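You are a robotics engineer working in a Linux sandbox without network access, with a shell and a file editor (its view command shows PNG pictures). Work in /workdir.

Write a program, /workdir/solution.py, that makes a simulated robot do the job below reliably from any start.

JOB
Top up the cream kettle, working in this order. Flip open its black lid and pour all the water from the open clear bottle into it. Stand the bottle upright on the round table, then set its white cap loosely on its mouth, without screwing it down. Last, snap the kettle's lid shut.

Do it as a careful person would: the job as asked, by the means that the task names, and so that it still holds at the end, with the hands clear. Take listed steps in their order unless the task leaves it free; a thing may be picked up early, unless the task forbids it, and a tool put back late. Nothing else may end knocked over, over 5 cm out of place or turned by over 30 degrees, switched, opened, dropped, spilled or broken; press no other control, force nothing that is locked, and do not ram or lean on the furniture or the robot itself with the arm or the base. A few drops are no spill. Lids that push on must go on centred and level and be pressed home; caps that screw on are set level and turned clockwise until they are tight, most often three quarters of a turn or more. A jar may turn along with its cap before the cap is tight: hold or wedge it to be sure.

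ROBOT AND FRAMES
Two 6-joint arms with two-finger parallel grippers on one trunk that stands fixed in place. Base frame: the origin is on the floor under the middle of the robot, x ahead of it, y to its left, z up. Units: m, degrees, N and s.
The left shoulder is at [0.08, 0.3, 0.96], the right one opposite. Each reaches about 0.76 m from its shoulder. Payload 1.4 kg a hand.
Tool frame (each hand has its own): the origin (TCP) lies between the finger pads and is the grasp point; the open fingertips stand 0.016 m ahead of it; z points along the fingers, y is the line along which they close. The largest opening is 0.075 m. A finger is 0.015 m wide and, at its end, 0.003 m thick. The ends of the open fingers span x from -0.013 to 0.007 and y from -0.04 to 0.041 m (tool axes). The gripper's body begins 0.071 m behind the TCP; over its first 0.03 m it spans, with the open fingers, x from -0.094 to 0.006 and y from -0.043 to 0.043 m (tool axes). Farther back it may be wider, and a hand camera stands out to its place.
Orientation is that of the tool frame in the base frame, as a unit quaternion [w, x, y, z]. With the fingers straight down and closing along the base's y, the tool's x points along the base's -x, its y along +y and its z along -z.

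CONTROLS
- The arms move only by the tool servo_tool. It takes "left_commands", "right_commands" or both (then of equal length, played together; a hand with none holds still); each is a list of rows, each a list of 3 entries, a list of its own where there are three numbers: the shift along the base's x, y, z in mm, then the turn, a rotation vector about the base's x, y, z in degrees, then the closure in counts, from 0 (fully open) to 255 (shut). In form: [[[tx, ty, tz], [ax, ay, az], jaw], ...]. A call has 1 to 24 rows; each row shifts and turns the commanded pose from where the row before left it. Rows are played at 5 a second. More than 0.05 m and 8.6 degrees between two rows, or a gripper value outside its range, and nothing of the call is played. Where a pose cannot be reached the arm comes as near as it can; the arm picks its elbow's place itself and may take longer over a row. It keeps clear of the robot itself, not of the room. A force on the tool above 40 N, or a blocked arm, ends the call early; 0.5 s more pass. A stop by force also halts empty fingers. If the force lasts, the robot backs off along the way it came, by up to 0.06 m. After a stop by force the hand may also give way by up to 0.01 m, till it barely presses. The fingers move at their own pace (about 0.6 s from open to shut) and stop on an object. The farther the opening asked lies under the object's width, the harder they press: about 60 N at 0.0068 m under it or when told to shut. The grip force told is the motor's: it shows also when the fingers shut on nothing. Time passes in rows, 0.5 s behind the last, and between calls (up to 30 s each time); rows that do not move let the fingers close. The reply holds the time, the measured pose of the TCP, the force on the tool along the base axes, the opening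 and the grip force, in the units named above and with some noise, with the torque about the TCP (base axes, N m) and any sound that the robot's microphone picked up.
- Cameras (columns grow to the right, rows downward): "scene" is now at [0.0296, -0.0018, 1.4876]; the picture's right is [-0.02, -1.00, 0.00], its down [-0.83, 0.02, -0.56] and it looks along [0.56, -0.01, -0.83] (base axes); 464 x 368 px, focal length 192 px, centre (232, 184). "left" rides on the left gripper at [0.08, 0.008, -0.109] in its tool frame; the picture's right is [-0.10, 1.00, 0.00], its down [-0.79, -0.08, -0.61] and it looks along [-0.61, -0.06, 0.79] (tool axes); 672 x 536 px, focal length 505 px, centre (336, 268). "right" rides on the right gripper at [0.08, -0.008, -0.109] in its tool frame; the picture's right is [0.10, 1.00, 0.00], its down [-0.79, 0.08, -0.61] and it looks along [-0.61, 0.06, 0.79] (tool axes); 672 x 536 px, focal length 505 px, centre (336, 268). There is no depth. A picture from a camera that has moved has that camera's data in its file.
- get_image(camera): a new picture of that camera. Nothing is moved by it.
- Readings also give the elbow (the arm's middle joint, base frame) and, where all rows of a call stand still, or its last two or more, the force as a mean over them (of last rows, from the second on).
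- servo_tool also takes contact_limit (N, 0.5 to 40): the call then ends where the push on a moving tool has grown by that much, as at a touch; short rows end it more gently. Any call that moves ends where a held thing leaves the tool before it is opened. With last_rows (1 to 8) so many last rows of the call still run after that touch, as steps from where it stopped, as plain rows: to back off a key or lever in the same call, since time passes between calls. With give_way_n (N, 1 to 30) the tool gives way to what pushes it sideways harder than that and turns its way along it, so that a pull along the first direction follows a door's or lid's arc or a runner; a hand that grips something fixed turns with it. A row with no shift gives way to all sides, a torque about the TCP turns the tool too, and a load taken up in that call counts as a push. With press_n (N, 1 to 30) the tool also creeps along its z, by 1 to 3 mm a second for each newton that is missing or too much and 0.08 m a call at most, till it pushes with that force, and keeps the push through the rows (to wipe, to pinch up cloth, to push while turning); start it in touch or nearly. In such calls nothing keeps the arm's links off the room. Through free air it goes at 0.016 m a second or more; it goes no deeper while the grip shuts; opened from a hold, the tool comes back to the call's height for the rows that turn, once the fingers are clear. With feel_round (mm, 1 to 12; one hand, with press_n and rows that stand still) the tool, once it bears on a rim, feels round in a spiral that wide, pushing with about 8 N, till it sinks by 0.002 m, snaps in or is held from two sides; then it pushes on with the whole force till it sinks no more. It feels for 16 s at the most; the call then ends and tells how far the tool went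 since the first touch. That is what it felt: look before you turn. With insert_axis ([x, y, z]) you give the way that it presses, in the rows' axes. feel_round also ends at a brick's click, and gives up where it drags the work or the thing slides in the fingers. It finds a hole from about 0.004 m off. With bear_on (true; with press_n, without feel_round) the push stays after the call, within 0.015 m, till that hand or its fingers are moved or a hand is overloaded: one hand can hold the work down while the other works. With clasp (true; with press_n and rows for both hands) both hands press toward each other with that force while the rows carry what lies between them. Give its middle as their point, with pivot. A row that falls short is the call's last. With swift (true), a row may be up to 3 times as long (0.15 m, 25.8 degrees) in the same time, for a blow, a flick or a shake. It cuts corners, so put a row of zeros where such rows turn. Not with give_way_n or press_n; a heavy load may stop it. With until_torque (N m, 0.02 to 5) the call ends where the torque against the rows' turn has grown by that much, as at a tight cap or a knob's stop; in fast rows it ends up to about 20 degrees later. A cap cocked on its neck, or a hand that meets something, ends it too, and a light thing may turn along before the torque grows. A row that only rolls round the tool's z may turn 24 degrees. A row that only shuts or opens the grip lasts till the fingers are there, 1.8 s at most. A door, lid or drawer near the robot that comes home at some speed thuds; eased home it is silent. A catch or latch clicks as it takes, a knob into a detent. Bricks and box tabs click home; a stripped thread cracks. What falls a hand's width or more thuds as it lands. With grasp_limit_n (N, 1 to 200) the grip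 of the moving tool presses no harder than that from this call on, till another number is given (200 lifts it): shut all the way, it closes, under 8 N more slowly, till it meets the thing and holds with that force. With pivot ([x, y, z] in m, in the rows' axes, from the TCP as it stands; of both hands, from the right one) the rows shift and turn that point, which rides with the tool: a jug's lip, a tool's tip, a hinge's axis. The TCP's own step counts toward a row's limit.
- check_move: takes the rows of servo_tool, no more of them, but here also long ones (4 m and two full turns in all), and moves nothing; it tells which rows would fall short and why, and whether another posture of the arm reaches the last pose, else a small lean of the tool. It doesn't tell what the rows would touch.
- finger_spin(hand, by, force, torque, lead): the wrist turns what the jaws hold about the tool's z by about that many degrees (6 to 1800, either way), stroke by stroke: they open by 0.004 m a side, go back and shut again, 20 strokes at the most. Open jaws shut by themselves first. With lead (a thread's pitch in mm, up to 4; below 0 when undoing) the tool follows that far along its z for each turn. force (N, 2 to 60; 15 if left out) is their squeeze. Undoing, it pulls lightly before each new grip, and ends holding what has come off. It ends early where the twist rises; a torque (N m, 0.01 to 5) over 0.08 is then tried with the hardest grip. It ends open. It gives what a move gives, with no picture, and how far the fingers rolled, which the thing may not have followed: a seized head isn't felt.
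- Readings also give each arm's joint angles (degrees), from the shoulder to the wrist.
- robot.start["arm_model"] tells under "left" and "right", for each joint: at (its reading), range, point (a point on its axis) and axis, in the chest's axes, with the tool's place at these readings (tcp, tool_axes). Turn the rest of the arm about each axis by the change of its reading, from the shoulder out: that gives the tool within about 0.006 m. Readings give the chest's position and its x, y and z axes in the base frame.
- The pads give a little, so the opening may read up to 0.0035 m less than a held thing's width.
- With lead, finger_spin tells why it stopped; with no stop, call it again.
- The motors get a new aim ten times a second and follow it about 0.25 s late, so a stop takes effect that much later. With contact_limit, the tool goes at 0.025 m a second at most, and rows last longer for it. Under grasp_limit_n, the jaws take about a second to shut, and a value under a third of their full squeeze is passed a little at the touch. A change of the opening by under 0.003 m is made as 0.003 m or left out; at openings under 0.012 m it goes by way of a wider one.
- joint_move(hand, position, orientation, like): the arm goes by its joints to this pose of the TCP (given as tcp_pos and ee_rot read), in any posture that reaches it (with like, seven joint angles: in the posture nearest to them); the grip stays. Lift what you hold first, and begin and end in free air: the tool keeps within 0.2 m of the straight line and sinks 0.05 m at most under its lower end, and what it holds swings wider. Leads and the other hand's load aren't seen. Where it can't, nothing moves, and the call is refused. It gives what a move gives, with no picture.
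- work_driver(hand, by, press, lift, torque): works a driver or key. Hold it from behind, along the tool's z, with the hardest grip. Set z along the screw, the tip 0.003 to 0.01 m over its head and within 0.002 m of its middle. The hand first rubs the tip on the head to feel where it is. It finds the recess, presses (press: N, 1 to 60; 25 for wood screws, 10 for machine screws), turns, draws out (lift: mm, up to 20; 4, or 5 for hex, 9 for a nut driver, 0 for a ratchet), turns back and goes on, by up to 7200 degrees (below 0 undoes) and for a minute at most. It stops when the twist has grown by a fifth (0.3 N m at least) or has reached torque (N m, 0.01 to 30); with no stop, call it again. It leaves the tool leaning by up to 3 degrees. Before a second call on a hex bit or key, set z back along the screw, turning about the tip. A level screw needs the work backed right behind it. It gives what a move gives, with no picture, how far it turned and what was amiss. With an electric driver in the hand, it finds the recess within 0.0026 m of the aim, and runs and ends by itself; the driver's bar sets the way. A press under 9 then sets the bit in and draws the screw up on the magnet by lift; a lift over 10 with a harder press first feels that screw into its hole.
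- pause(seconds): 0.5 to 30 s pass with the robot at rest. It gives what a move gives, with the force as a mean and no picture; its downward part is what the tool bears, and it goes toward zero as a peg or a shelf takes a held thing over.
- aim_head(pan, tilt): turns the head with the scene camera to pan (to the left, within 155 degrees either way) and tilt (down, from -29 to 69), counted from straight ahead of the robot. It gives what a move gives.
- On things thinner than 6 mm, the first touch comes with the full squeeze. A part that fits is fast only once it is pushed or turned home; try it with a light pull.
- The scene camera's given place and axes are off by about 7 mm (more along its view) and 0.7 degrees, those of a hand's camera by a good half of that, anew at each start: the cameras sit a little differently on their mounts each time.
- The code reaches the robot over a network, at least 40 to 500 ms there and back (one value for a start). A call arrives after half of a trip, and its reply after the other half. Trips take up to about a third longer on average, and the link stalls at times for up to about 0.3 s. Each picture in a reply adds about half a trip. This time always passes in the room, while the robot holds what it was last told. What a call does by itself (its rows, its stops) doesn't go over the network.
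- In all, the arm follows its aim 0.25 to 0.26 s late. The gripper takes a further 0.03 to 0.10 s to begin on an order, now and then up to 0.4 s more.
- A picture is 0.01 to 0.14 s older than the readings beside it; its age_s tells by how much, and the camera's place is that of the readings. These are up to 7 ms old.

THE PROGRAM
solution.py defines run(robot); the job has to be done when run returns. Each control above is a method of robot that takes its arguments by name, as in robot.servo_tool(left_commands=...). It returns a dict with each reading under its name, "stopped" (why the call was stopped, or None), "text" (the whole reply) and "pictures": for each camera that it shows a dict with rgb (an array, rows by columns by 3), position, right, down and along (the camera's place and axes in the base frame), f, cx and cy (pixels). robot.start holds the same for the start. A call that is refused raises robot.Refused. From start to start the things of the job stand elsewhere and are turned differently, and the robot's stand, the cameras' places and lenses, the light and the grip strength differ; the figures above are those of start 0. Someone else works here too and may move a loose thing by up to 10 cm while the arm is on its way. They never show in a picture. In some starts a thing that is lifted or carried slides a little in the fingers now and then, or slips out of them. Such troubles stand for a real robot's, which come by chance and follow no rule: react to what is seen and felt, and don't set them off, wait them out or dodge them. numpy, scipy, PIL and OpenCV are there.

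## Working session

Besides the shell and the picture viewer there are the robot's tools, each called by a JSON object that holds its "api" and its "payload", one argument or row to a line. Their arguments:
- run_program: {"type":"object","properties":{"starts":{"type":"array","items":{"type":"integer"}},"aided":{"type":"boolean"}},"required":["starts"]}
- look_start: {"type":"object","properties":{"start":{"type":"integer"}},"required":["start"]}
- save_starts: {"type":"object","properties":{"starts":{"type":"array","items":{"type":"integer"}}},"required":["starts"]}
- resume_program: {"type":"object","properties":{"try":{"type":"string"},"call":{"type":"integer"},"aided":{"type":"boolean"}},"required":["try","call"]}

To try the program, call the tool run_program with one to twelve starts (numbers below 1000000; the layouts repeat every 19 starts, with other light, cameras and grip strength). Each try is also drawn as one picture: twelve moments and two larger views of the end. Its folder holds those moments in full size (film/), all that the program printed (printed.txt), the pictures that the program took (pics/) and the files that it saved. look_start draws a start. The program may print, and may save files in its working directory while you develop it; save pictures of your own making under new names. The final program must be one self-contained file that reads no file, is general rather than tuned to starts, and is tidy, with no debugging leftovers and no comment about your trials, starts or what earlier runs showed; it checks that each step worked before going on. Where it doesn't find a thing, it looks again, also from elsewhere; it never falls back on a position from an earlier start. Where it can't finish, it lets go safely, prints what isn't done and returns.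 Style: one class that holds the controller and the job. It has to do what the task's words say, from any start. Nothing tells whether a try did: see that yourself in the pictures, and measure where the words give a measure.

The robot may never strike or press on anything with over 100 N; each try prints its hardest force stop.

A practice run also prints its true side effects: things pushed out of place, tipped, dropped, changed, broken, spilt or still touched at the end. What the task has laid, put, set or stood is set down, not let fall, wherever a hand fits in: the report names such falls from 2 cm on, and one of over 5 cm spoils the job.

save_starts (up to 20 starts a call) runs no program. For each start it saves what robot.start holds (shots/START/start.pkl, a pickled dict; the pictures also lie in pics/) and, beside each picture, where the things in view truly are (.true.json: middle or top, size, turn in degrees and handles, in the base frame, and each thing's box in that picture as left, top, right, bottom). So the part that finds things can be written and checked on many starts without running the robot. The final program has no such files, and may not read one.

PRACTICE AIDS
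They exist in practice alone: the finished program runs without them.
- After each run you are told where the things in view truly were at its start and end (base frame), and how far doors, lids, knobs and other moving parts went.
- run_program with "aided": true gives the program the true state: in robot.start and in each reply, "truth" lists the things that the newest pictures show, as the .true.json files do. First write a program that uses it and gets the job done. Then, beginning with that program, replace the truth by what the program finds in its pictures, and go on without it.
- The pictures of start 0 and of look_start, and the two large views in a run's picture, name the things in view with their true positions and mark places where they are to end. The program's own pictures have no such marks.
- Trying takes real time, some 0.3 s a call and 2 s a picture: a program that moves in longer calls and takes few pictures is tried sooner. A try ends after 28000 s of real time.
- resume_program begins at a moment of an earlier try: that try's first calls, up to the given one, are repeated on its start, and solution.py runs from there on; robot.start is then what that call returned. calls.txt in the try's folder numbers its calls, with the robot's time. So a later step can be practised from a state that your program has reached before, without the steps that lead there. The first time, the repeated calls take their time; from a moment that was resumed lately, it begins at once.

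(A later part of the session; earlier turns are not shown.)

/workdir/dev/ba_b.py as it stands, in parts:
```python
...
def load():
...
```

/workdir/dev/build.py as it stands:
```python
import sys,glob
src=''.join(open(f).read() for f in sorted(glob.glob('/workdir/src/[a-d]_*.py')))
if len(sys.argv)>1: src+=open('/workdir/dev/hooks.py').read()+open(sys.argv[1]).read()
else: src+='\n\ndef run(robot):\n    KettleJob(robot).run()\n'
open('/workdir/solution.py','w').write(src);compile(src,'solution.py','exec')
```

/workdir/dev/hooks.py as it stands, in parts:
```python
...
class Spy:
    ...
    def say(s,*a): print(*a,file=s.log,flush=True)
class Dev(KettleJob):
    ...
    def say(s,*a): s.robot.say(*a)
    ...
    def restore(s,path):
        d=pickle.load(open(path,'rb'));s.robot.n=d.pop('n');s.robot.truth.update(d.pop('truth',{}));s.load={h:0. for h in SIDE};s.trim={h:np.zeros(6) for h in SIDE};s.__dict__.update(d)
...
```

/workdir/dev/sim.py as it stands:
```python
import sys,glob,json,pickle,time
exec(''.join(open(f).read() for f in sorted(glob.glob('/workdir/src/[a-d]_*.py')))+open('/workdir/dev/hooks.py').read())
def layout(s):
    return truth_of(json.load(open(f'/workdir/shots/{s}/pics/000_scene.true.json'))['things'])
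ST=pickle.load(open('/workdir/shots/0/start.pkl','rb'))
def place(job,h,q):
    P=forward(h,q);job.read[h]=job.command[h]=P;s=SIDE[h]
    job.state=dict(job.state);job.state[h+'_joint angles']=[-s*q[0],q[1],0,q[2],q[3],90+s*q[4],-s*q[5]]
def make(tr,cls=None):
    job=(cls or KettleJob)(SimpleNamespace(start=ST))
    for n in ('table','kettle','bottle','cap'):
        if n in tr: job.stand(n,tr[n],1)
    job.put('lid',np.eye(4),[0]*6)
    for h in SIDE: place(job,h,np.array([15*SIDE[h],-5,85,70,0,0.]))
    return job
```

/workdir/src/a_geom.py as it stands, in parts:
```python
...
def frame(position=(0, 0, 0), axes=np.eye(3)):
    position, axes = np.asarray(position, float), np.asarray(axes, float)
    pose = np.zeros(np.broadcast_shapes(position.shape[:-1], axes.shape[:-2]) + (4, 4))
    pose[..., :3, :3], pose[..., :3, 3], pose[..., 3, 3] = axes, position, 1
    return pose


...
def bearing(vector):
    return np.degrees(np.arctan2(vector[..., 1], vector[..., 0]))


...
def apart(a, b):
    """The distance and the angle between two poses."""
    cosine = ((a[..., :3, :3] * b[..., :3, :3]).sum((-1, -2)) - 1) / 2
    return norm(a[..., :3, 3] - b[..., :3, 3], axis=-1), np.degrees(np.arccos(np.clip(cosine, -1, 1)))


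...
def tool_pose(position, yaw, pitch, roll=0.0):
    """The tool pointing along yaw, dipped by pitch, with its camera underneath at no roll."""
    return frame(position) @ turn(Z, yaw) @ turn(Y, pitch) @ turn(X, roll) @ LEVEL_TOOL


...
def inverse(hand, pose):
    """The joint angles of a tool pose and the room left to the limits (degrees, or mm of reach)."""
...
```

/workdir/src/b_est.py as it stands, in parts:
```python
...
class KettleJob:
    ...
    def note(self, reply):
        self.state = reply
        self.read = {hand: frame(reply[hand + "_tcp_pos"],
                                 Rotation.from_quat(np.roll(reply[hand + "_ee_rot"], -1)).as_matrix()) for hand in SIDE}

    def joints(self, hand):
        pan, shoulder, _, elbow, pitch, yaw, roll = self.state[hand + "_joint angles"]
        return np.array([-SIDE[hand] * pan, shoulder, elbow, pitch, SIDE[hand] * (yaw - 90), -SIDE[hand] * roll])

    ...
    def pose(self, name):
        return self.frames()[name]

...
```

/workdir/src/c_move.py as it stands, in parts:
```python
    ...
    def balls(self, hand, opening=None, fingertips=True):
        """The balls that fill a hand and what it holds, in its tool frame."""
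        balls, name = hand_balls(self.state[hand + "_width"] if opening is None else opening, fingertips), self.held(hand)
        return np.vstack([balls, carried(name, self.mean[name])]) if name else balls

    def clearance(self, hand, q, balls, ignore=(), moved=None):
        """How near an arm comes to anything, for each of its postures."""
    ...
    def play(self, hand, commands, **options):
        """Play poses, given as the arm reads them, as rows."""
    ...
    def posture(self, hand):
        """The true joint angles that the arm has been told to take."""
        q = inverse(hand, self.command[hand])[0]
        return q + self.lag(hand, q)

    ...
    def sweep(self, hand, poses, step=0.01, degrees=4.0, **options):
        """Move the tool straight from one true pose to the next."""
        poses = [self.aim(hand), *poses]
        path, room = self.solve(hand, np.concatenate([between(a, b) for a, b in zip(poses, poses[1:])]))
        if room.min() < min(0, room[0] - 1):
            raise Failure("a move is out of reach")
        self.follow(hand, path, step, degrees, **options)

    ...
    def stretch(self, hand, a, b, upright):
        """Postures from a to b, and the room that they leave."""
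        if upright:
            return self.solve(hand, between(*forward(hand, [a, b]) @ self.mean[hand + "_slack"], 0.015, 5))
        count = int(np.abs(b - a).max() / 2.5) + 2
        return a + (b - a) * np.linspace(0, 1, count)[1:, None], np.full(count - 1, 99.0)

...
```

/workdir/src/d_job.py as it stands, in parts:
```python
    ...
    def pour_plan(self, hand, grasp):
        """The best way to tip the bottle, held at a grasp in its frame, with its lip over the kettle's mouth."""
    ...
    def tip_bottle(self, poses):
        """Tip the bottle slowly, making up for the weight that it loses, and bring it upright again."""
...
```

```bash
cd /workdir && grep -n "" runs/016_start0/trace.txt | sed -n '/pick_bottle/,$p' | cut -c1-220 | head -150
```

```text
76:>> pick_bottle
77:#45 t87.3 servo_tool right n14 p[ 0.364 -0.379  1.098] F[ 1.5 -0.7 -0.7] T[ 0.03 -0.12 -0.02] w0.075 g0.1   
78:   pour_plan left 0.125 2.99 0.3s
79:   pour_plan left 0.112 2.99 0.3s
80:   pour_plan left 0.097 2.97 0.2s
81:   pour_plan right 0.125 2.69 0.9s
82:   pour_plan right 0.112 2.64 0.9s
83:   pour_plan right 0.097 2.27 0.7s
84:#46 t94.0 servo_tool left n13 p[0.477 0.038 0.982] F[-5.3  2.9 -0.9] T[0.01 0.01 0.08] w0.075 g0.1   
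85:#47 pic left
86:   look left ('bottle', 0.13) table:0.87 kettle:0.60 lid:1.05 bottle:0.74 | jump | err kettle[ 2. -2.  0.] bottle[ 1. -2.  0.] cap[ 1. -2.  0.] lid 82.0 81.9
87:#48 t97.2 servo_tool left n10 p[0.489 0.008 0.848] F[ 1.5 -0.3  2.1] T[ 0.05  0.03 -0.04] w0.075 g0.0   
88:#49 pic left
89:   look left ('bottle',) kettle:0.70 bottle:0.56 | jump left 2.5/0.3 | err kettle[ 1. -2.  0.] bottle[ 0. -2.  0.] cap[ 0. -2.  0.] lid 82.0 81.9
90:#50 t99.5 servo_tool left n6 p[ 0.52  -0.007  0.839] F[-2.2  1.5  2.2] T[-0.04 -0.07  0.04] w0.075 g0.0   
91:   off before [-4.571 -1.565 -0.607 -0.182 -0.799  0.042] base [-0.047 -1.675  4.573]
92:#51 t100.6 servo_tool left n3 p[ 0.52  -0.005  0.833] F[ 0.3 -0.7 -0.3] T[ 0.01 -0.02  0.07] w0.075 g0.0   
93:   off after [ 0.83  -0.437 -0.212 -0.081  0.207  0.191] base [-0.555 -0.243 -0.747]
94:#52 pic left
95:   look left ('bottle',) table:0.91 bottle:0.60 | jump left 3.3/0.2 | err kettle[ 1. -2.  0.] bottle[ 0. -2.  0.] cap[ 0. -2.  0.] lid 82.0 81.9
96:#53 t103.3 servo_tool left n8 p[ 0.566 -0.021  0.824] F[-4.8  2.4  2.1] T[-0.09 -0.06  0.02] w0.075 g0.2   
97:   off before [-2.609  1.085 -0.774 -0.202 -0.049 -0.285] base [0.348 1.03  2.721]
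98:#54 t104.5 servo_tool left n3 p[ 0.566 -0.021  0.82 ] F[-4.1  1.9  1.8] T[-0.03 -0.06  0.02] w0.075 g0.1   
99:   off after [ 0.817  0.269  0.368 -0.133  0.27  -0.267] base [ 0.236  0.193 -0.884]
100:#55 t106.1 servo_tool left n2 p[ 0.566 -0.021  0.818] F[-3.5  2.   3.2] T[ 0.05  0.09 -0.01] w0.0605 g29.0   
101:#56 t108.7 servo_tool left n10 p[ 0.562 -0.018  0.843] F[ 4.7 -4.  -8.9] T[-0.04  0.03  0.02] w0.0605 g29.2   
102:>> weigh left
103:<< weigh 4.935547825154037 0.0s
104:<< pick_bottle  59.2s
105:== pick_bottle56 after call 56
106:>> bring_to_kettle
107:   pour_plan left 0.093 2.97 0.2s
108:!! bring_to_kettle Failure('the left hand has no clear way')
109:!! pour Failure('the left hand has no clear way')
110:>> withdraw
111:#57 t111.2 servo_tool left n4 p[ 0.562 -0.018  0.843] F[ 1.  -0.8 -5.8] T[ 0.   -0.04  0.03] w0.0605 g29.5   
112:#58 t113.2 servo_tool left n7 p[ 0.567 -0.021  0.892] F[-0.6  0.2 -6.5] T[-0.01 -0.06  0.01] w0.0605 g29.4   
113:#59 t114.6 servo_tool right n4 p[ 0.363 -0.379  1.098] F[ 1.3 -0.4  0.4] T[ 0.02 -0.04 -0.04] w0.075 g0.0   
114:#60 t115.6 servo_tool right n2 p[ 0.363 -0.379  1.098] F[ 0.7 -1.3  1. ] T[-0.01 -0.05  0.01] w0.075 g0.0   
115:<< withdraw  16.8s
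116:== withdraw60 after call 60
117:>> find
118:#61 t119.2 servo_tool right n15 p[ 0.506 -0.125  0.874] F[ 0.2 -0.2  2.8] T[-0.04  0.09 -0.08] w0.075 g0.0   
119:#62 pic right
120:   look right ('kettle', 0.597) table:0.84 bottle:0.64 kettle:0.69 | jump right 2.9/0.1 kettle 3.8/122.9 bottle 3.8/0.5 lid 249.5/122.9 | err kettle[-1.  1.  0.] bottle[-3.  2.  2.] cap[ 0. -2.  0.] lid 82.0 81.9
121:#63 t122.4 servo_tool right n7 p[ 0.399 -0.224  0.872] F[ 5.8  1.9 -1.9] T[ 0.07 -0.08 -0.06] w0.075 g0.2   
122:#64 pic right
123:   look right ('cap', 0.597) table:0.88 kettle:1.03 cap:0.47 | jump right 2.9/0.5 | err kettle[-2.  1.  0.] bottle[-4.  2.  2.] cap[ 1. -1.  0.] lid 82.0 81.9
124:<< find  21.8s
125:>> pour
126:>> bring_to_kettle
127:   pour_plan left 0.095 2.01 0.6s
128:#65 t126.2 servo_tool left n10 p[0.502 0.024 0.932] F[ 5.9 -3.7 -5.3] T[ 0.    0.06 -0.09] w0.0605 g28.9   
129:>> weigh left
130:<< weigh 3.9645826157988386 0.0s
131:   off before [-8.822 -7.792  2.702  0.547 -0.837 -1.367] base [ 6.32  -6.645  7.858]
132:#66 t127.6 servo_tool left n4 p[0.498 0.029 0.926] F[ 5.  -5.9 -4.4] T[ 0.05  0.16 -0.07] w0.0605 g29.0   
133:   off after [-2.257 -1.723  1.059 -0.086 -0.208 -0.134] base [ 1.912 -1.366  1.914]
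134:#67 t129.7 servo_tool right n7 p[ 0.488 -0.123  0.952] F[-10.1   1.4  -2.1] T[-0.13 -0.05 -0.06] w0.075 g0.0   
135:#68 pic right
136:   look right ('bottle', 0.13) table:0.54 kettle:0.78 bottle:0.50 | jump right 1.5/0.3 bottle 3.4/0.5 | err kettle[-2.  1.  0.] bottle[ 1. -1. -1.] cap[ 0. -1.  0.] lid 82.0 81.9
137:#69 t134.0 servo_tool right n16 p[ 0.362 -0.377  1.097] F[-0.1  0.2 -0.5] T[-0.01 -0.1   0.11] w0.075 g0.0   
138:   hold change [ 2.078  0.622 -0.748  0.252 -0.369  0.   ] grasp [-0.007  0.     0.096] tilt 0.6519514496859308 1
139:#70 pic scene
140:   look scene ('kettle',) table:0.85 bottle:0.40 kettle:0.75 lid:1.04 | jump kettle 6.4/122.9 lid 247.3/122.9 | err kettle[ 4. -2.  0.] bottle[ 1. -1. -1.] cap[ 0. -1.  0.] lid 82.0 81.9
141:   pour_plan left 0.095 2.97 0.2s
142:!! bring_to_kettle Failure('the left hand has no clear way')
143:!! pour Failure('the left hand has no clear way')
144:>> withdraw
145:#71 t137.0 servo_tool left n4 p[0.497 0.03  0.925] F[ 2.8 -2.1 -3.8] T[ 0.03  0.07 -0.02] w0.0605 g29.6   
146:#72 t138.4 servo_tool right n4 p[ 0.362 -0.377  1.097] F[ 1.7 -0.2  1. ] T[ 0.   -0.05  0.05] w0.075 g0.0   
147:#73 t139.4 servo_tool right n2 p[ 0.362 -0.377  1.097] F[1.4 0.9 0.7] T[ 0.   -0.07  0.07] w0.075 g0.0   
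148:<< withdraw  12.7s
149:== withdraw73 after call 73
150:>> find
151:#74 t143.4 servo_tool right n17 p[ 0.563 -0.12   0.911] F[3.6 0.  1.2] T[-0.1   0.08  0.  ] w0.075 g0.1   
152:#75 pic right
153:   look right ('kettle', 0.597) table:0.92 bottle:0.73 kettle:0.70 lid:0.81 | jump right 2.4/0.4 kettle 2.9/0.4 bottle 1.2/0.1 lid 3.1/0.4 | err kettle[ 1. -1.  0.] bottle[ 2. -1. -1.] cap[ 0. -2.  0.] lid 82.0 81.9
154:#76 t146.6 servo_tool right n7 p[ 0.421 -0.202  0.899] F[-2.3 -0.8 -0.9] T[ 0.08 -0.06  0.02] w0.075 g0.1   
155:#77 pic right
156:   look right ('cap', 0.597) table:0.80 kettle:0.72 bottle:0.73 cap:0.53 | jump right 2.2/0.5 | err kettle[ 1. -1.  0.] bottle[ 2. -1. -1.] cap[ 1. -1.  0.] lid 82.0 81.9
157:<< find  25.5s
158:>> pour
159:>> bring_to_kettle
160:   pour_plan left 0.095 2.97 0.7s
161:!! bring_to_kettle Failure('the left hand has no clear way')
162:!! pour Failure('the left hand has no clear way')
163:>> withdraw
164:#78 t150.2 servo_tool left n4 p[0.497 0.03  0.925] F[ 1.9 -2.1 -3.8] T[0.03 0.05 0.02] w0.0605 g29.3   
165:#79 t151.6 servo_tool right n4 p[ 0.421 -0.202  0.9  ] F[1.8 0.2 0.4] T[0.03 0.   0.  ] w0.075 g0.1   
166:#80 t152.5 servo_tool right n2 p[ 0.421 -0.202  0.9  ] F[ 1.7  0.8 -0.4] T[ 0.04  0.01 -0.05] w0.075 g0.0   
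167:#81 t156.5 servo_tool right n17 p[ 0.362 -0.375  1.09 ] F[ 3.7 -0.3  2. ] T[-0.04  0.02  0.05] w0.075 g0.0   
168:<< withdraw  27.1s
169:== withdraw81 after call 81
170:>> find
171:#82 t160.6 servo_tool right n17 p[ 0.558 -0.119  0.909] F[-1.2 -0.2  0.7] T[-0.06  0.06 -0.01] w0.075 g0.0   
172:#83 pic right
173:   look right ('kettle', 0.597) table:0.95 bottle:0.69 kettle:0.68 lid:0.80 | jump right 1.6/0.1 | err kettle[ 1. -1.  0.] bottle[ 2. -1.  0.] cap[ 1. -2.  0.] lid 82.0 81.9
174:#84 t163.7 servo_tool right n7 p[ 0.421 -0.203  0.9  ] F[5.3 0.7 1.6] T[ 0.01  0.07 -0.06] w0.075 g0.0   
175:#85 pic right
176:   look right ('cap', 0.597) table:0.81 kettle:0.72 bottle:0.73 cap:0.54 | jump right 2.1/0.4 | err kettle[ 0. -1.  0.] bottle[ 2. -1.  1.] cap[ 1. -1.  0.] lid 82.0 81.9
177:<< find  25.5s
178:>> pour
179:>> bring_to_kettle
180:   pour_plan left 0.094 2.97 0.7s
181:#86 t166.4 servo_tool left n4 p[0.473 0.032 0.92 ] F[ 3.8 -3.5 -5.3] T[ 0.04  0.02 -0.03] w0.0605 g28.4   
182:>> weigh left
183:<< weigh 4.302976090273105 0.0s
184:   off before [ 1.335 -5.839  3.704  0.686  0.502  0.379] base [ 4.736 -4.699 -2.255]
185:#87 t167.6 servo_tool left n3 p[0.469 0.035 0.923] F[ 3.3 -3.3 -5.1] T[-0.01  0.07 -0.05] w0.0605 g29.2   
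186:   off after [-0.138 -1.935 -0.124 -0.05   0.303 -0.069] base [ 0.468 -1.879  0.172]
187:#88 t169.6 servo_tool right n7 p[ 0.501 -0.11   0.953] F[7.1 0.3 2.8] T[-0.14  0.04  0.02] w0.075 g0.0   
188:#89 pic right
189:   look right ('bottle', 0.13) kettle:0.65 lid:0.78 bottle:0.61 | jump right 3.4/0.2 bottle 1.6/0.7 | err kettle[ 1. -0.  0.] bottle[ 2. -3. -0.] cap[ 1. -1.  0.] lid 82.0 81.9
190:#90 t174.3 servo_tool right n18 p[ 0.36  -0.378  1.093] F[ 0.1  0.2 -0.3] T[-0.01  0.03  0.05] w0.075 g0.0   
191:   hold change [ 1.241  0.24   0.048  0.265 -0.585  0.   ] grasp [-0.007  0.001  0.095] tilt 0.3730965589234661 0
192:#91 pic scene
193:   look scene ('kettle',) table:0.88 bottle:0.41 kettle:0.76 lid:1.03 | jump | err kettle[ 1. -1.  0.] bottle[ 1. -3. -0.] cap[ 1. -1.  0.] lid 82.0 81.9
194:<< bring_to_kettle  35.0s
195:== bring_to_kettle91 after call 91
196:#92 t178.8 servo_tool left n17 p[0.473 0.054 0.94 ] F[-0.4  0.5 -6.4] T[ 0.06 -0.1  -0.01] w0.0605 g29.3   
197:#93 t180.0 servo_tool left n3 p[0.473 0.053 0.94 ] F[-1.1 -0.2 -5.3] T[ 0.06 -0.07  0.02] w0.0605 g29.2   
198:>> weigh left
199:<< weigh 4.516436041395714 0.0s
200:#94 t181.8 servo_tool left n6 p[0.474 0.056 0.951] F[-0.2 -1.5 -5.3] T[ 0.02 -0.11  0.02] w0.0605 g29.1   
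201:#95 t183.0 servo_tool left n3 p[0.474 0.056 0.951] F[ 1.2 -1.3 -5.2] T[ 0.07 -0.09  0.  ] w0.0605 g29.6   
202:>> weigh left
203:<< weigh 4.067220061073502 0.0s
204:#96 t184.6 servo_tool left n5 p[0.473 0.06  0.955] F[ 1.  -0.6 -4.5] T[ 0.1  -0.09  0.01] w0.0605 g29.3   
205:#97 t185.8 servo_tool left n3 p[0.473 0.06  0.955] F[ 0.4 -1.  -5.4] T[ 0.02 -0.06  0.02] w0.0605 g29.9   
206:>> weigh left
207:<< weigh 3.941522696206307 0.0s
208:#98 t187.5 servo_tool left n6 p[0.471 0.063 0.959] F[ 1.7 -1.8 -4.1] T[ 0.11 -0.03  0.  ] w0.0605 g29.3   
209:#99 t188.7 servo_tool left n3 p[0.472 0.063 0.959] F[ 1.7 -1.5 -5.1] T[ 0.13 -0.05 -0.02] w0.0605 g29.0   
210:>> weigh left
211:<< weigh 4.148050637763913 0.0s
212:#100 t190.5 servo_tool left n6 p[0.471 0.066 0.965] F[ 0.6 -0.9 -5.1] T[ 0.11 -0.08  0.02] w0.0605 g29.0   
213:#101 t191.7 servo_tool left n3 p[0.471 0.066 0.965] F[ 0.5 -1.1 -5.6] T[ 0.1  -0.05  0.01] w0.0605 g29.1   
214:>> weigh left
215:<< weigh 4.470669630031133 0.0s
216:#102 t193.5 servo_tool left n6 p[0.469 0.068 0.974] F[ 2.4 -1.1 -3.6] T[0.16 0.03 0.  ] w0.0605 g28.7   
217:#103 t194.7 servo_tool left n3 p[0.469 0.068 0.974] F[ 1.  -1.6 -3.5] T[0.15 0.04 0.02] w0.0605 g29.5   
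218:>> weigh left
219:<< weigh 4.410567232543417 0.0s
220:#104 t196.4 servo_tool left n6 p[0.469 0.068 0.991] F[-2.2  0.5 -3. ] T[0.14 0.03 0.01] w0.0603 g28.9   
221:#105 t197.6 servo_tool left n3 p[0.469 0.068 0.991] F[-2.7  0.5 -2.5] T[0.16 0.05 0.01] w0.0603 g28.2   
222:>> weigh left
223:<< weigh 3.0027062081179623 0.0s
224:#106 t199.2 servo_tool left n5 p[0.468 0.075 0.999] F[-2.1 -0.3 -1.7] T[0.13 0.01 0.1 ] w0.0603 g28.3   
225:#107 t200.4 servo_tool left n3 p[0.468 0.075 0.999] F[-4.  -0.3 -1.2] T[0.14 0.   0.04] w0.0601 g27.7   
```

```bash
cd /workdir && sed -n '/== bring_to_kettle48/,$p' runs/016_start14/trace.txt | cut -c1-330 | head -60; grep -n "blocked" runs/016_start14/trace.txt | cut -c1-400; ls runs/016_start14 | head -30; sed -n 50,62p runs/016_start14/calls.txt | cut -c1-400
```

```text
== bring_to_kettle48 after call 48
#49 t104.7 servo_tool right n16 p[0.571 0.017 0.95 ] F[-7.2 -4.9 -6.4] T[ 0.21 -0.04  0.02] w0.0582 g28.8   
#50 t106.2 servo_tool right n3 p[0.571 0.018 0.952] F[-1.4 -0.9 -5.2] T[ 0.14 -0.03  0.03] w0.0582 g28.9   
>> weigh right
<< weigh 3.794569627691946 0.0s
#51 t108.2 servo_tool right n6 p[0.581 0.026 0.976] F[-3.5 -2.5 -5.4] T[0.15 0.02 0.01] w0.0582 g28.9   
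#52 t109.7 servo_tool right n3 p[0.581 0.026 0.976] F[-1.5 -2.4 -5.1] T[0.11 0.07 0.03] w0.0582 g28.7   
>> weigh right
<< weigh 3.4752141906045857 0.0s
#53 t111.8 servo_tool right n6 p[0.587 0.033 0.987] F[-6.2 -3.9 -3.7] T[0.14 0.07 0.02] w0.0582 g28.5   
#54 t113.2 servo_tool right n3 p[0.587 0.034 0.987] F[-4.8 -3.8 -4.5] T[0.08 0.08 0.04] w0.0582 g28.2   
>> weigh right
<< weigh 2.951357314364573 0.0s
#55 t115.3 servo_tool right n6 p[0.592 0.039 0.993] F[ 1.7 -0.4 -1.1] T[0.03 0.16 0.02] w0.0582 g28.7   
#56 t116.8 servo_tool right n3 p[0.592 0.039 0.993] F[ 0.6  1.  -1.6] T[ 0.    0.16 -0.01] w0.0582 g28.3   
>> weigh right
<< weigh 2.533400686644385 0.0s
#57 t118.8 servo_tool right n6 p[0.596 0.043 0.996] F[ 2.3  1.2 -1.1] T[0.03 0.19 0.  ] w0.0582 g28.4   
#58 t120.3 servo_tool right n3 p[0.596 0.044 0.996] F[ 1.  -0.2 -0.8] T[ 0.03  0.17 -0.04] w0.0582 g29.0   
>> weigh right
<< weigh 2.509915721149856 0.0s
#59 t122.4 servo_tool right n6 p[0.6   0.049 1.001] F[ 1.5  1.1 -1.3] T[ 0.01  0.2  -0.06] w0.0582 g28.7   
#60 t124.4 servo_tool right n3 p[0.593 0.045 0.971] F[ 1.4  0.  -1.4] T[ 0.04  0.02 -0.03] w0.0582 g28.7 stopped in row 3 (right hand): the arm was blocked; the commanded pose is now the measured one  stops so far: 1 / stopped in row 3 (right hand): the arm was blocked; the commanded pose is now the measured one
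#61 t129.0 servo_tool right n19 p[0.583 0.003 0.978] F[ 1.9  0.6 -0.8] T[-0.07  0.04 -0.05] w0.0582 g29.5   stops so far: 1
!! pour Failure('the right hand was stopped (stopped in row 3 (right hand): the arm was blocked; the commanded pose is now the measured one)')
>> withdraw
#62 t130.7 servo_tool left n4 p[0.361 0.387 1.095] F[ 0.7 -0.3  0.2] T[ 0.04  0.02 -0.01] w0.0749 g0.0   stops so far: 1
#63 t131.9 servo_tool left n2 p[0.361 0.387 1.095] F[ 0.1 -0.1  0.1] T[-0.02  0.01 -0.01] w0.0749 g0.0   stops so far: 1
#64 t133.6 servo_tool right n4 p[0.583 0.002 0.977] F[-0.3  0.3 -2.2] T[-0.04  0.03 -0.07] w0.0582 g28.1   stops so far: 1
#65 t136.5 servo_tool right n10 p[0.591 0.008 1.033] F[-0.3  0.1 -5.8] T[ 0.03 -0.07  0.02] w0.0582 g28.1   stops so far: 1
<< withdraw  23.3s
== withdraw65 after call 65
>> find
#66 t139.2 servo_tool left n9 p[0.408 0.215 0.967] F[0.9 0.9 3. ] T[ 0.    0.07 -0.01] w0.0749 g0.1   stops so far: 1
#67 pic left
   look left ('kettle', 0.597) table:0.74 cap:0.61 kettle:0.61 | jump left 1.3/0.3 | err kettle[-5. -7.  0.] bottle[ -2. -12.   7.] cap[-8. -4.  0.] lid 82.0 82.0
#68 t144.2 servo_tool left n10 p[0.337 0.069 0.879] F[-3.5  2.1 -0.9] T[ 0.01  0.04 -0.05] w0.0749 g0.1   stops so far: 1
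#69 pic left
   look left ('cap', 0.597) table:0.80 cap:0.63 | jump left 3.6/0.5 | err kettle[-6. -7.  0.] bottle[ -2. -12.   8.] cap[-9. -5.  0.] lid 82.0 82.0
<< find  31.5s
>> pour
>> bring_to_kettle
   pour_plan right 0.096 2.24 0.9s
#70 t148.4 servo_tool right n7 p[ 0.575 -0.002  0.975] F[ 2.  -0.4 -0.8] T[-0.05  0.06  0.04] w0.0582 g28.5   stops so far: 1
>> weigh right
<< weigh 0.013410759331950572 0.0s
   off before [-29.102  -4.205   1.23    5.343  -0.064  -1.864] base [ 8.76   3.312 27.9  ]
#71 t150.5 servo_tool right n6 p[ 0.567 -0.013  0.942] F[-0.2  0.4 -0.3] T[-0.05 -0.01 -0.08] w0.0582 g28.6   stops so far: 1
   off after [ 6.163 -4.431 -4.65   3.889  2.76   0.419] base [-0.965 -7.448 -4.778]
#72 t153.4 servo_tool left n10 p[0.386 0.114 0.957] F[ 3.  -1.3  1.2] T[ 0.02  0.05 -0.02] w0.0749 g0.1   stops so far: 1
#73 pic left
   look left ('bottle', 0.13) table:0.40 kettle:0.66 bottle:0.68 | jump left 4.9/0.3 table 1.3/0.0 kettle 1.6/0.1 bottle 2.0/0.4 lid 1.6/0.1 | err kettle[-5. -8.  0.] bottle[-10. -11.   3.] cap[-8. -5.  0.] lid 82.0 82.0
#74 t157.4 servo_tool left n11 p[0.359 0.39  1.092] F[-4.6 -2.8 -7.3] T[-0.02 -0.04 -0.02] w0.0749 g0.0   stops so far: 1
   hold change [ 1.345  0.469 -0.52  -0.133 -0.338  0.   ] grasp [-0.007 -0.001  0.097] tilt 2.611589277084671 3
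#75 pic scene
   look scene ('kettle',) table:0.84 bottle:0.46 cap:0.43 kettle:0.77 | jump | err kettle[-5. -8.  0.] bottle[-10. -11.   2.] cap[-8. -5.  0.] lid 82.0 82.0
<< bring_to_kettle  45.3s
== bring_to_kettle75 after call 75
#76 t162.5 servo_tool right n16 p[0.567 0.007 0.953] F[-3.7 -3.6 -3.7] T[ 0.15 -0.04  0.04] w0.0573 g28.7   stops so far: 1
#77 t164.0 servo_tool right n3 p[0.567 0.007 0.953] F[-3.5 -3.3 -3.3] T[ 0.17 -0.01  0.03] w0.0573 g28.6   stops so far: 1
120:#60 t124.4 servo_tool right n3 p[0.593 0.045 0.971] F[ 1.4  0.  -1.4] T[ 0.04  0.02 -0.03] w0.0582 g28.7 stopped in row 3 (right hand): the arm was blocked; the commanded pose is now the measured one  stops so far: 1 / stopped in row 3 (right hand): the arm was blocked; the commanded pose is now the measured one
122:!! pour Failure('the right hand was stopped (stopped in row 3 (right hand): the arm was blocked; the commanded pose is now the measured one)')
177:#87 t182.2 servo_tool right n3 p[0.601 0.042 0.971] F[ 0.5  0.3 -0.7] T[ 0.05 -0.02 -0.03] w0.0573 g28.4 stopped in row 3 (right hand): the arm was blocked; the commanded pose is now the measured one  stops so far: 2 / stopped in row 3 (right hand): the arm was blocked; the commanded pose is now the measured one
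179:!! pour Failure('the right hand was stopped (stopped in row 3 (right hand): the arm was blocked; the commanded pose is now the measured one)')
233:#113 t235.2 servo_tool right n3 p[0.595 0.038 0.971] F[ 0.7  0.7 -1.4] T[ 0.03  0.05 -0.04] w0.0573 g28.0 stopped in row 3 (right hand): the arm was blocked; the commanded pose is now the measured one  stops so far: 3 / stopped in row 3 (right hand): the arm was blocked; the commanded pose is now the measured one
235:!! pour Failure('the right hand was stopped (stopped in row 3 (right hand): the arm was blocked; the commanded pose is now the measured one)')
284:#136 t283.1 servo_tool right n6 p[0.597 0.036 0.968] F[ 0.4  0.1 -0.8] T[0.03 0.05 0.  ] w0.0573 g28.5 stopped in row 6 (right hand): the arm was blocked; the commanded pose is now the measured one  stops so far: 4 / stopped in row 6 (right hand): the arm was blocked; the commanded pose is now the measured one
286:!! pour Failure('the right hand was stopped (stopped in row 6 (right hand): the arm was blocked; the commanded pose is now the measured one)')
340:#162 t335.9 servo_tool right n3 p[0.595 0.044 0.973] F[-0.3  1.2 -0.9] T[ 0.04  0.01 -0.02] w0.0573 g28.4 stopped in row 3 (right hand): the arm was blocked; the commanded pose is now the measured one  stops so far: 5 / stopped in row 3 (right hand): the arm was blocked; the commanded pose is now the measured one
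342:!! pour Failure('the right hand was stopped (stopped in row 3 (right hand): the arm was blocked; the commanded pose is now the measured one)')
391:#185 t386.5 servo_tool right n6 p[0.595 0.047 0.974] F[ 0.1 -0.2 -2. ] T[0.09 0.05 0.01] w0.0573 g28.4 stopped in row 6 (right hand): the arm was blocked; the commanded pose is now the measured one  stops so far: 6 / stopped in row 6 (right hand): the arm was blocked; the commanded pose is now the measured one
393:!! pour Failure('the right hand was stopped (stopped in row 6 (right hand): the arm was blocked; the commanded pose is now the measured one)')
calls.txt
film
film.png
ov_010_left.jpg
ov_013_right.jpg
ov_015_right.jpg
ov_017_right.jpg
ov_019_right.jpg
ov_022_right.jpg
ov_031_right.jpg
ov_034_right.jpg
ov_036_right.jpg
ov_039_right.jpg
ov_046_left.jpg
ov_048_scene.jpg
ov_067_left.jpg
ov_069_left.jpg
ov_073_left.jpg
ov_075_scene.jpg
ov_093_left.jpg
ov_095_left.jpg
ov_099_left.jpg
ov_101_scene.jpg
ov_119_left.jpg
ov_121_left.jpg
ov_125_left.jpg
ov_127_scene.jpg
ov_142_left.jpg
ov_144_left.jpg
ov_148_left.jpg
50 106.2 s servo_tool
51 108.2 s servo_tool
52 109.7 s servo_tool
53 111.8 s servo_tool
54 113.2 s servo_tool
55 115.3 s servo_tool
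56 116.8 s servo_tool
57 118.8 s servo_tool
58 120.3 s servo_tool
59 122.4 s servo_tool
60 124.4 s servo_tool
61 129.0 s servo_tool
62 130.7 s servo_tool
```

```bash
cd /workdir && cat >> dev/hooks.py <<'EOF'
def _play(s,hand,commands,**k):
    try: KettleJob.play(s,hand,commands,**k)
    finally:
        c=commands[-1];d,a=apart(c,s.read[hand]);q=inverse(hand,c)[0]
        if d>.012 or s.state['stopped']: s.say('      lag %.1f mm %.1f deg'%(d*1000,a),(s.read[hand][:3,3]-c[:3,3])*1000,'q',q.round(),'dq',(s.joints(hand)-q).round(1))
Dev.play=_play
EOF
cat > dev/x8.py <<'EOF'

def run(robot):
    j=Dev(robot,'016_start14/state_bring_to_kettle48')
    j.note(robot.start)
    plan=j.pour_plan('right',inv(j.mean['bottle']))
    j.say(plan.q.round())
    try: j.tip_bottle(j.pose('kettle')@plan.poses)
    except Failure as e: print(e)
EOF
python3 dev/build.py dev/x8.py
cat > dev/t8.py <<'EOF'
from sim import *
j=Dev.__new__(Dev);j.robot=SimpleNamespace(truth={},say=print);j.restore('/workdir/runs/016_start0/state_pick_bottle56.pkl')
h='left';plan=j.pour_plan(h,inv(j.mean['bottle']));print(plan.q.round());print(j.posture(h).round())
goal=plan.q[0];balls=j.balls(h)
print(j.clearance(h,np.array([j.posture(h),goal]),balls))
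for n in ('kettle','bottle','cap'): print(n,j.pose(n)[:3,3],bearing(j.pose(n)[:2,0]))
print((plan.base@plan.poses[0])[:3,3], bearing((plan.base@plan.poses[0])[:2,2]),bearing(j.pose(h)[:2,2]))
path,room=j.stretch(h,j.posture(h),goal,True);print(room.round());print((j.clearance(h,path,balls)*1000).round())
EOF
cd dev && python3 t8.py
```

```text
   pour_plan left 0.093 2.97 0.3s
[[  9.   9. 144. -45. -33.  10.]
 [ -7.   3. 126.  -3.  -4.  34.]
 [-13.   6. 118.   8.   8.  42.]
 [-23.  15. 107.  18.  36.  61.]
 [-28.  20. 103.  19.  51.  74.]
 [-32.  24. 102.  11.  65.  91.]]
[-36.  45. 106. -41.  13.  -4.]
[0.011 0.03 ]
kettle [0.531 0.154 0.72 ] -14.390764581459248
bottle [ 0.562 -0.017  0.745] -22.54025717587408
cap [ 0.42  -0.088  0.72 ] 0.0
[0.487 0.279 0.919] -25.840835641736287 -22.253918578118533
[45. 43. 42. 40. 39. 38. 38. 37. 36. 36. 36. 36. 36. 35. 34. 33. 32. 31. 31. 31. 31.]
[  2.  -0. -13. -26. -37. -45. -47. -50. -63. -73. -84. -89. -81. -70. -57. -43. -28. -14.   1.  15.  30.]
```

{"api": "resume_program", "payload": {
  "try": "016_start14",
  "call": 48,
  "aided": true
}}

```text
start 14: the program ran to its end; ended at 163 s after 31 calls; force stops 0; side effects: berry squeeze is still touched; picture: runs/017_start14/film.png
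truly, at the start (base frame, m): kettle lid middle [0.539, 0.119, 0.919], turned to -0.0 degrees (shut 0.0, open 82.0); berry squeeze bottle middle [0.454, -0.062, 0.807], turned 125.0 degrees; kettle middle [0.518, 0.138, 0.818], turned 139.0 degrees; second bistro table top top [0.53, 0.0, 0.72], turned 0.0 degrees; berry squeeze bottle cap middle [0.37, -0.075, 0.745], turned 0.0 degrees; kettle switch middle [0.563, 0.226, 0.742], turned to -0.0 degrees (shut 0.0, open 14.0)
truly, at the end (base frame, m): kettle lid middle [0.502, 0.151, 0.976], turned to 81.8 degrees (shut 0.0, open 82.0); berry squeeze bottle middle [0.579, -0.001, 0.913], turned 104.0 degrees; kettle middle [0.519, 0.138, 0.818], turned 139.0 degrees; second bistro table top top [0.53, 0.0, 0.72], turned 0.0 degrees; berry squeeze bottle cap middle [0.37, -0.075, 0.745], turned 0.0 degrees; kettle switch middle [0.563, 0.227, 0.742], turned to 0.0 degrees (shut 0.0, open 14.0)
truly, parts that move: kettle lid turns from 0 (shut) to 82 (open) degrees: -0 at the start, -0 to 82 on the way, 81.8 at the end; kettle switch turns from 0 (shut) to 14 (open) degrees: -0 at the start, -0 to -0 on the way, 0 at the end
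```

```bash
cd /workdir && cut -c1-230 runs/017_start14/trace.txt | grep -v '>> weigh' | head -120
```

```text
   pour_plan right 0.096 2.18 0.5s
[[  27.   32.  111.  -38.    7.   -2.]
 [  37.   32.   99.  -16.  -13.  -30.]
 [  38.   35.   95.  -19.  -14.  -48.]
 [  35.   43.   98.  -49.    2.  -86.]
 [  33.   49.   94.  -61.   17.  -97.]
 [  31.   55.   88.  -70.   31. -104.]]
#49 t105.0 servo_tool right n18 p[0.556 0.017 0.95 ] F[-1.2 -1.4 -4.2] T[0.12 0.05 0.06] w0.0582 g28.6   
      lag 44.8 mm 6.8 deg [ -9.796  -5.501 -43.384] q [ 38.  30.  98. -24. -13. -29.] dq [-0.1  1.9  1.3  3.8  0.7  1. ]
#50 t106.5 servo_tool right n3 p[0.556 0.017 0.951] F[-1.4 -0.6 -4.1] T[0.1  0.04 0.05] w0.0582 g28.6   
      lag 44.6 mm 6.8 deg [ -9.796  -5.401 -43.184] q [ 38.  30.  98. -24. -13. -29.] dq [-0.1  1.9  1.3  3.8  0.7  1. ]
<< weigh 3.834042268037778 0.0s
#51 t108.5 servo_tool right n6 p[0.568 0.023 0.979] F[-1.5 -0.6 -2.7] T[ 0.03  0.08 -0.03] w0.0582 g29.1   
      lag 40.0 mm 6.6 deg [ -8.03   -6.648 -38.61 ] q [ 39.  31.  95. -26. -13. -38.] dq [-0.3  1.   1.5  4.3  0.6  1.3]
#52 t110.0 servo_tool right n3 p[0.568 0.024 0.98 ] F[-2.4 -2.3 -3.7] T[0.1  0.08 0.04] w0.0582 g28.4   
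      lag 39.9 mm 6.6 deg [ -8.43   -6.048 -38.51 ] q [ 39.  31.  95. -26. -13. -38.] dq [-0.2  1.   1.4  4.3  0.6  1.3]
<< weigh 3.2025080565038886 0.0s
#53 t112.1 servo_tool right n6 p[0.574 0.027 0.983] F[-2.9 -3.6 -2.7] T[ 0.06  0.19 -0.02] w0.0582 g29.0   
      lag 37.8 mm 6.5 deg [ -7.497  -6.084 -36.559] q [ 39.  32.  94. -27. -13. -46.] dq [-0.2  0.8  1.4  4.4  0.6  1.2]
#54 t113.6 servo_tool right n3 p[0.574 0.028 0.983] F[-2.3 -4.5 -3. ] T[ 0.07  0.11 -0.02] w0.0582 g28.6   
      lag 37.6 mm 6.5 deg [ -7.597  -5.884 -36.359] q [ 39.  32.  94. -27. -13. -46.] dq [-0.2  0.8  1.3  4.4  0.6  1.2]
<< weigh 3.006688090030385 0.0s
#55 t115.6 servo_tool right n6 p[0.58  0.033 0.995] F[ 0.1 -0.7 -0.9] T[ 0.05  0.06 -0.01] w0.0582 g29.0   
      lag 31.5 mm 6.1 deg [ -4.231  -3.675 -31.042] q [ 39.  33.  96. -34. -12. -55.] dq [-0.1  0.7  0.3  5.2  0.   1.5]
#56 t117.1 servo_tool right n3 p[0.58  0.033 0.995] F[0.1 0.2 0. ] T[ 0.08  0.18 -0.04] w0.0582 g29.0   
      lag 31.7 mm 6.2 deg [ -4.231  -3.675 -31.242] q [ 39.  33.  96. -34. -12. -55.] dq [-0.1  0.7  0.3  5.2  0.   1.5]
<< weigh 2.503467407615153 0.0s
#57 t119.2 servo_tool right n6 p[0.584 0.038 0.996] F[-1.1 -0.6 -1.4] T[ 0.08  0.07 -0.02] w0.0582 g28.9   
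      lag 32.3 mm 6.0 deg [ -3.205  -2.295 -32.107] q [ 39.  35.  97. -41.  -9. -62.] dq [ 0.   0.8  0.3  5.  -0.1  1.6]
#58 t120.7 servo_tool right n3 p[0.584 0.038 0.996] F[-0.4  0.5  0.2] T[ 0.04  0.12 -0.04] w0.0582 g28.3   
      lag 32.7 mm 6.0 deg [ -3.605  -1.795 -32.407] q [ 39.  35.  97. -41.  -9. -62.] dq [ 0.   0.8  0.3  4.9 -0.1  1.6]
<< weigh 2.55711345644917 0.0s
#59 t122.8 servo_tool right n6 p[0.588 0.043 1.002] F[-0.1  1.5 -0.9] T[ 0.02  0.18 -0.03] w0.0582 g28.8   
      lag 35.7 mm 6.7 deg [ -3.503  -0.205 -35.513] q [ 38.  37.  98. -47.  -6. -70.] dq [ 0.2  0.7  0.7  5.3 -0.3  1.5]
#60 t124.3 servo_tool right n3 p[0.588 0.043 1.002] F[-0.7  1.1 -0.8] T[ 0.03  0.13 -0.05] w0.0582 g28.8   
      lag 35.8 mm 6.8 deg [ -3.503  -0.305 -35.613] q [ 38.  37.  98. -47.  -6. -70.] dq [ 0.2  0.7  0.7  5.3 -0.3  1.5]
<< weigh 2.75305895801504 0.0s
#61 t126.3 servo_tool right n6 p[0.592 0.048 1.007] F[-3.8 -2.1 -2.1] T[ 0.05  0.12 -0.01] w0.0582 g28.8   
      lag 40.9 mm 7.7 deg [ -2.814   0.93  -40.752] q [ 37.  39.  97. -53.  -2. -78.] dq [ 0.3  0.7  1.1  5.7 -0.2  1.7]
#62 t127.8 servo_tool right n3 p[0.592 0.048 1.007] F[-2.9 -1.9 -1.5] T[ 0.01  0.16 -0.02] w0.0582 g28.7   
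      lag 40.9 mm 7.6 deg [ -2.814   0.93  -40.752] q [ 37.  39.  97. -53.  -2. -78.] dq [ 0.3  0.7  1.1  5.6 -0.3  1.7]
<< weigh 3.1018315037230395 0.0s
#63 t129.8 servo_tool right n6 p[0.598 0.051 1.026] F[-4.4 -2.7 -1.5] T[ 0.02  0.18 -0.03] w0.0582 g28.3   
      lag 33.9 mm 6.1 deg [ -1.08    0.191 -33.918] q [ 36.  41.  96. -57.   2. -85.] dq [ 0.1  0.4  1.5  4.1 -0.3  0.9]
#64 t131.3 servo_tool right n3 p[0.598 0.051 1.028] F[-4.9 -3.1 -1.5] T[-0.03  0.23 -0.03] w0.0579 g28.2   
      lag 32.3 mm 5.8 deg [ -0.88    0.291 -32.318] q [ 36.  41.  96. -57.   2. -85.] dq [ 0.1  0.4  1.5  3.8 -0.3  0.9]
<< weigh 2.43086035267517 0.0s
#65 t133.2 servo_tool right n5 p[0.596 0.056 1.039] F[-3.9 -3.7 -0.2] T[-0.03  0.11 -0.07] w0.0579 g27.8   
      lag 21.0 mm 4.3 deg [ -0.563   0.372 -20.962] q [ 36.  43.  96. -61.   7. -89.] dq [ 0.3 -0.1  1.2  3.  -0.7  0.6]
#66 t134.6 servo_tool right n3 p[0.596 0.056 1.041] F[-3.3 -2.1  0.2] T[-0.04  0.19 -0.06] w0.0579 g27.2   
      lag 19.7 mm 4.0 deg [ -0.863   0.072 -19.662] q [ 36.  43.  96. -61.   7. -89.] dq [ 0.3 -0.1  1.2  2.8 -0.7  0.6]
<< weigh 1.4816248645937735 0.0s
#67 t136.5 servo_tool right n5 p[0.595 0.06  1.047] F[-4.3 -2.7 -0.5] T[ 0.    0.09 -0.04] w0.0576 g27.1   
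#68 t137.9 servo_tool right n3 p[0.595 0.06  1.047] F[-4.  -1.3 -0.1] T[-0.04  0.11 -0.02] w0.0576 g25.9   
<< weigh 0.7591706045860502 0.0s
#69 t139.8 servo_tool right n5 p[0.593 0.068 1.051] F[-5.6 -3.5  0.5] T[0.06 0.07 0.02] w0.0576 g29.7   
#70 t141.2 servo_tool right n3 p[0.594 0.067 1.051] F[-4.5 -2.4  0.6] T[-0.03  0.08 -0.02] w0.0576 g29.7   
<< weigh 0.3500329144912206 0.0s
#71 t143.2 servo_tool right n5 p[0.589 0.073 1.054] F[-4.6 -2.1  1.4] T[-0.02  0.08 -0.05] w0.0576 g29.3   
#72 t144.6 servo_tool right n3 p[0.589 0.073 1.054] F[-5.  -2.8  1.7] T[-0.01  0.08  0.  ] w0.0576 g29.5   
<< weigh 0.2729276942310208 0.0s
#73 t146.5 servo_tool right n5 p[0.586 0.077 1.061] F[-4.3 -2.3  2.1] T[-0.05  0.05 -0.03] w0.0576 g29.6   
#74 t147.9 servo_tool right n3 p[0.587 0.077 1.061] F[-4.5 -3.   1.4] T[0.   0.05 0.  ] w0.0576 g29.4   
<< weigh 0.19039485021103242 0.0s
#75 t149.8 servo_tool right n5 p[0.583 0.082 1.065] F[-1.9 -1.1  0.9] T[ 0.02  0.07 -0.02] w0.0576 g29.5   
#76 t151.3 servo_tool right n3 p[0.583 0.082 1.065] F[-3.4 -1.7  0.8] T[0.03 0.08 0.  ] w0.0576 g29.5   
<< weigh 0.3100485888134995 0.0s
#77 t155.7 servo_tool right n18 p[0.583 0.082 1.065] F[-4.4 -2.1  0.5] T[-0.01  0.07 -0.02] w0.0576 g28.7   
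#78 t161.4 servo_tool right n24 p[ 0.562 -0.001  0.949] F[-0.4 -0.1  0.2] T[-0.1   0.06 -0.03] w0.0566 g29.4   
#79 t162.5 servo_tool right n1 p[ 0.563 -0.003  0.951] F[1.2 0.8 2.5] T[-0.13  0.08  0.07] w0.0566 g29.7   
```

```bash
cd /workdir && cat > dev/x9.py <<'EOF'

def run(robot):
    j=Dev(robot);h='right'
    for pitch,roll,x in ((25,0,.42),(50,0,.42),(85,0,.36),(25,90,.42)):
        P=tool_pose((x,-.2,.86),0,pitch,roll)
        j.jaw[h]=255
        j.sweep(h,[P],.03,6)
        P=tool_pose((x,-.2,.76),0,pitch,roll)
        j.sweep(h,[P],.02,6)
        j.say('==== pitch',pitch,roll)
        try:
            for k in range(40):
                j.play(h,[frame(-.004*Z)@j.command[h]])
                if abs(j.state[h+'_ft_force'][2])>30: break
        except Failure as e: j.say(e)
        j.sweep(h,[tool_pose((x,-.2,.86),0,pitch,roll)],.02,6)
EOF
python3 dev/build.py dev/x9.py; python3 - <<'EOF'
import json
for s in range(19):
    T={t['name']:t for t in json.load(open(f'/workdir/shots/{s}/pics/000_scene.true.json'))['things']}
    print(s,[ (n[-6:],T[n].get('centre',T[n].get('top'))[:2]) for n in T if 'lid' not in n and 'switch' not in n])
EOF
```

```text
0 [('bottle', [0.57, -0.023]), ('kettle', [0.56, 0.148]), ('le top', [0.58, -0.05]), ('le cap', [0.42, -0.086])]
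1 [('bottle', [0.668, -0.191]), ('kettle', [0.561, 0.097]), ('le top', [0.63, -0.05]), ('le cap', [0.429, -0.17])]
2 [('bottle', [0.606, -0.153]), ('kettle', [0.504, 0.156]), ('le top', [0.53, -0.05]), ('le cap', [0.434, -0.17])]
3 [('bottle', [0.714, -0.067]), ('kettle', [0.671, 0.111]), ('le top', [0.58, 0.0]), ('le cap', [0.572, -0.12])]
4 [('bottle', [0.462, -0.149]), ('kettle', [0.462, 0.088]), ('le top', [0.53, -0.05]), ('le cap', [0.37, -0.204])]
5 [('bottle', [0.538, -0.138]), ('kettle', [0.559, 0.159]), ('le top', [0.58, 0.0]), ('le cap', [0.42, -0.186])]
6 [('bottle', [0.598, -0.184]), ('kettle', [0.52, 0.027]), ('le top', [0.53, -0.05]), ('le cap', [0.37, -0.252])]
7 [('bottle', [0.609, -0.19]), ('kettle', [0.521, 0.065]), ('le top', [0.63, 0.0]), ('le cap', [0.47, -0.162])]
8 [('bottle', [0.528, 0.024]), ('kettle', [0.684, 0.126]), ('le top', [0.53, 0.05]), ('le cap', [0.475, -0.07])]
9 [('bottle', [0.584, -0.083]), ('kettle', [0.503, 0.134]), ('le top', [0.58, 0.0]), ('le cap', [0.381, -0.12])]
10 [('bottle', [0.559, -0.043]), ('kettle', [0.583, 0.188]), ('le top', [0.58, 0.05]), ('le cap', [0.371, -0.07])]
11 [('bottle', [0.43, -0.082]), ('kettle', [0.625, 0.024]), ('le top', [0.53, -0.05]), ('le cap', [0.458, -0.17])]
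12 [('bottle', [0.728, -0.192]), ('kettle', [0.625, 0.164]), ('le top', [0.58, 0.0]), ('le cap', [0.526, -0.12])]
13 [('bottle', [0.415, -0.26]), ('kettle', [0.681, 0.037]), ('le top', [0.53, -0.05]), ('le cap', [0.407, -0.17])]
14 [('bottle', [0.454, -0.062]), ('kettle', [0.518, 0.138]), ('le top', [0.53, 0.0]), ('le cap', [0.37, -0.075])]
15 [('bottle', [0.487, 0.008]), ('kettle', [0.648, 0.053]), ('le top', [0.58, 0.0]), ('le cap', [0.49, -0.12])]
16 [('bottle', [0.544, 0.052]), ('kettle', [0.577, 0.208]), ('le top', [0.58, 0.0]), ('le cap', [0.42, -0.018])]
17 [('bottle', [0.721, -0.138]), ('kettle', [0.555, 0.056]), ('le top', [0.53, 0.0]), ('le cap', [0.496, -0.12])]
18 [('bottle', [0.582, -0.02]), ('kettle', [0.523, 0.169]), ('le top', [0.58, 0.0]), ('le cap', [0.42, -0.046])]
```

```bash
cd /workdir && sed -i 's/(85,0,.36)/(85,0,.41)/' dev/x9.py && python3 dev/build.py dev/x9.py
```

```text
(no output)
```

{"api": "run_program", "payload": {
  "starts": [15],
  "aided": true
}}

```text
start 15: the program crashed; ended at 89 s after 58 calls; force stops 1, the hardest at 40 N; side effects: none; picture: runs/018_start15/film.png
truly, at the start (base frame, m): kettle lid middle [0.643, 0.081, 0.919], turned to -0.0 degrees (shut 0.0, open 82.0); berry squeeze bottle middle [0.487, 0.008, 0.807], turned -157.0 degrees; kettle middle [0.648, 0.053, 0.818], turned -79.0 degrees; second bistro table top top [0.58, 0.0, 0.72], turned 0.0 degrees; berry squeeze bottle cap middle [0.49, -0.12, 0.745], turned 0.0 degrees; kettle switch middle [0.557, 0.012, 0.742], turned to -0.0 degrees (shut 0.0, open 14.0)
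truly, at the end (base frame, m): kettle lid middle [0.643, 0.081, 0.919], turned to -0.0 degrees (shut 0.0, open 82.0); berry squeeze bottle middle [0.487, 0.008, 0.807], turned -157.0 degrees; kettle middle [0.648, 0.053, 0.818], turned -79.0 degrees; berry squeeze bottle cap middle [0.49, -0.12, 0.745], turned 0.0 degrees; kettle switch middle [0.557, 0.012, 0.742], turned to -0.0 degrees (shut 0.0, open 14.0)
truly, parts that move: kettle lid turns from 0 (shut) to 82 (open) degrees: -0 at the start, -0 to -0 on the way, -0 at the end; kettle switch turns from 0 (shut) to 14 (open) degrees: -0 at the start, -0 to -0 on the way, -0 at the end
Traceback (most recent call last):
  File "solution.py", line 1601, in run
    j.sweep(h,[P],.02,6)
    ~~~~~~~^^^^^^^^^^^^^
  File "solution.py", line 873, in sweep
    raise Failure("a move is out of reach")
<run_path>.Failure: a move is out of reach
```

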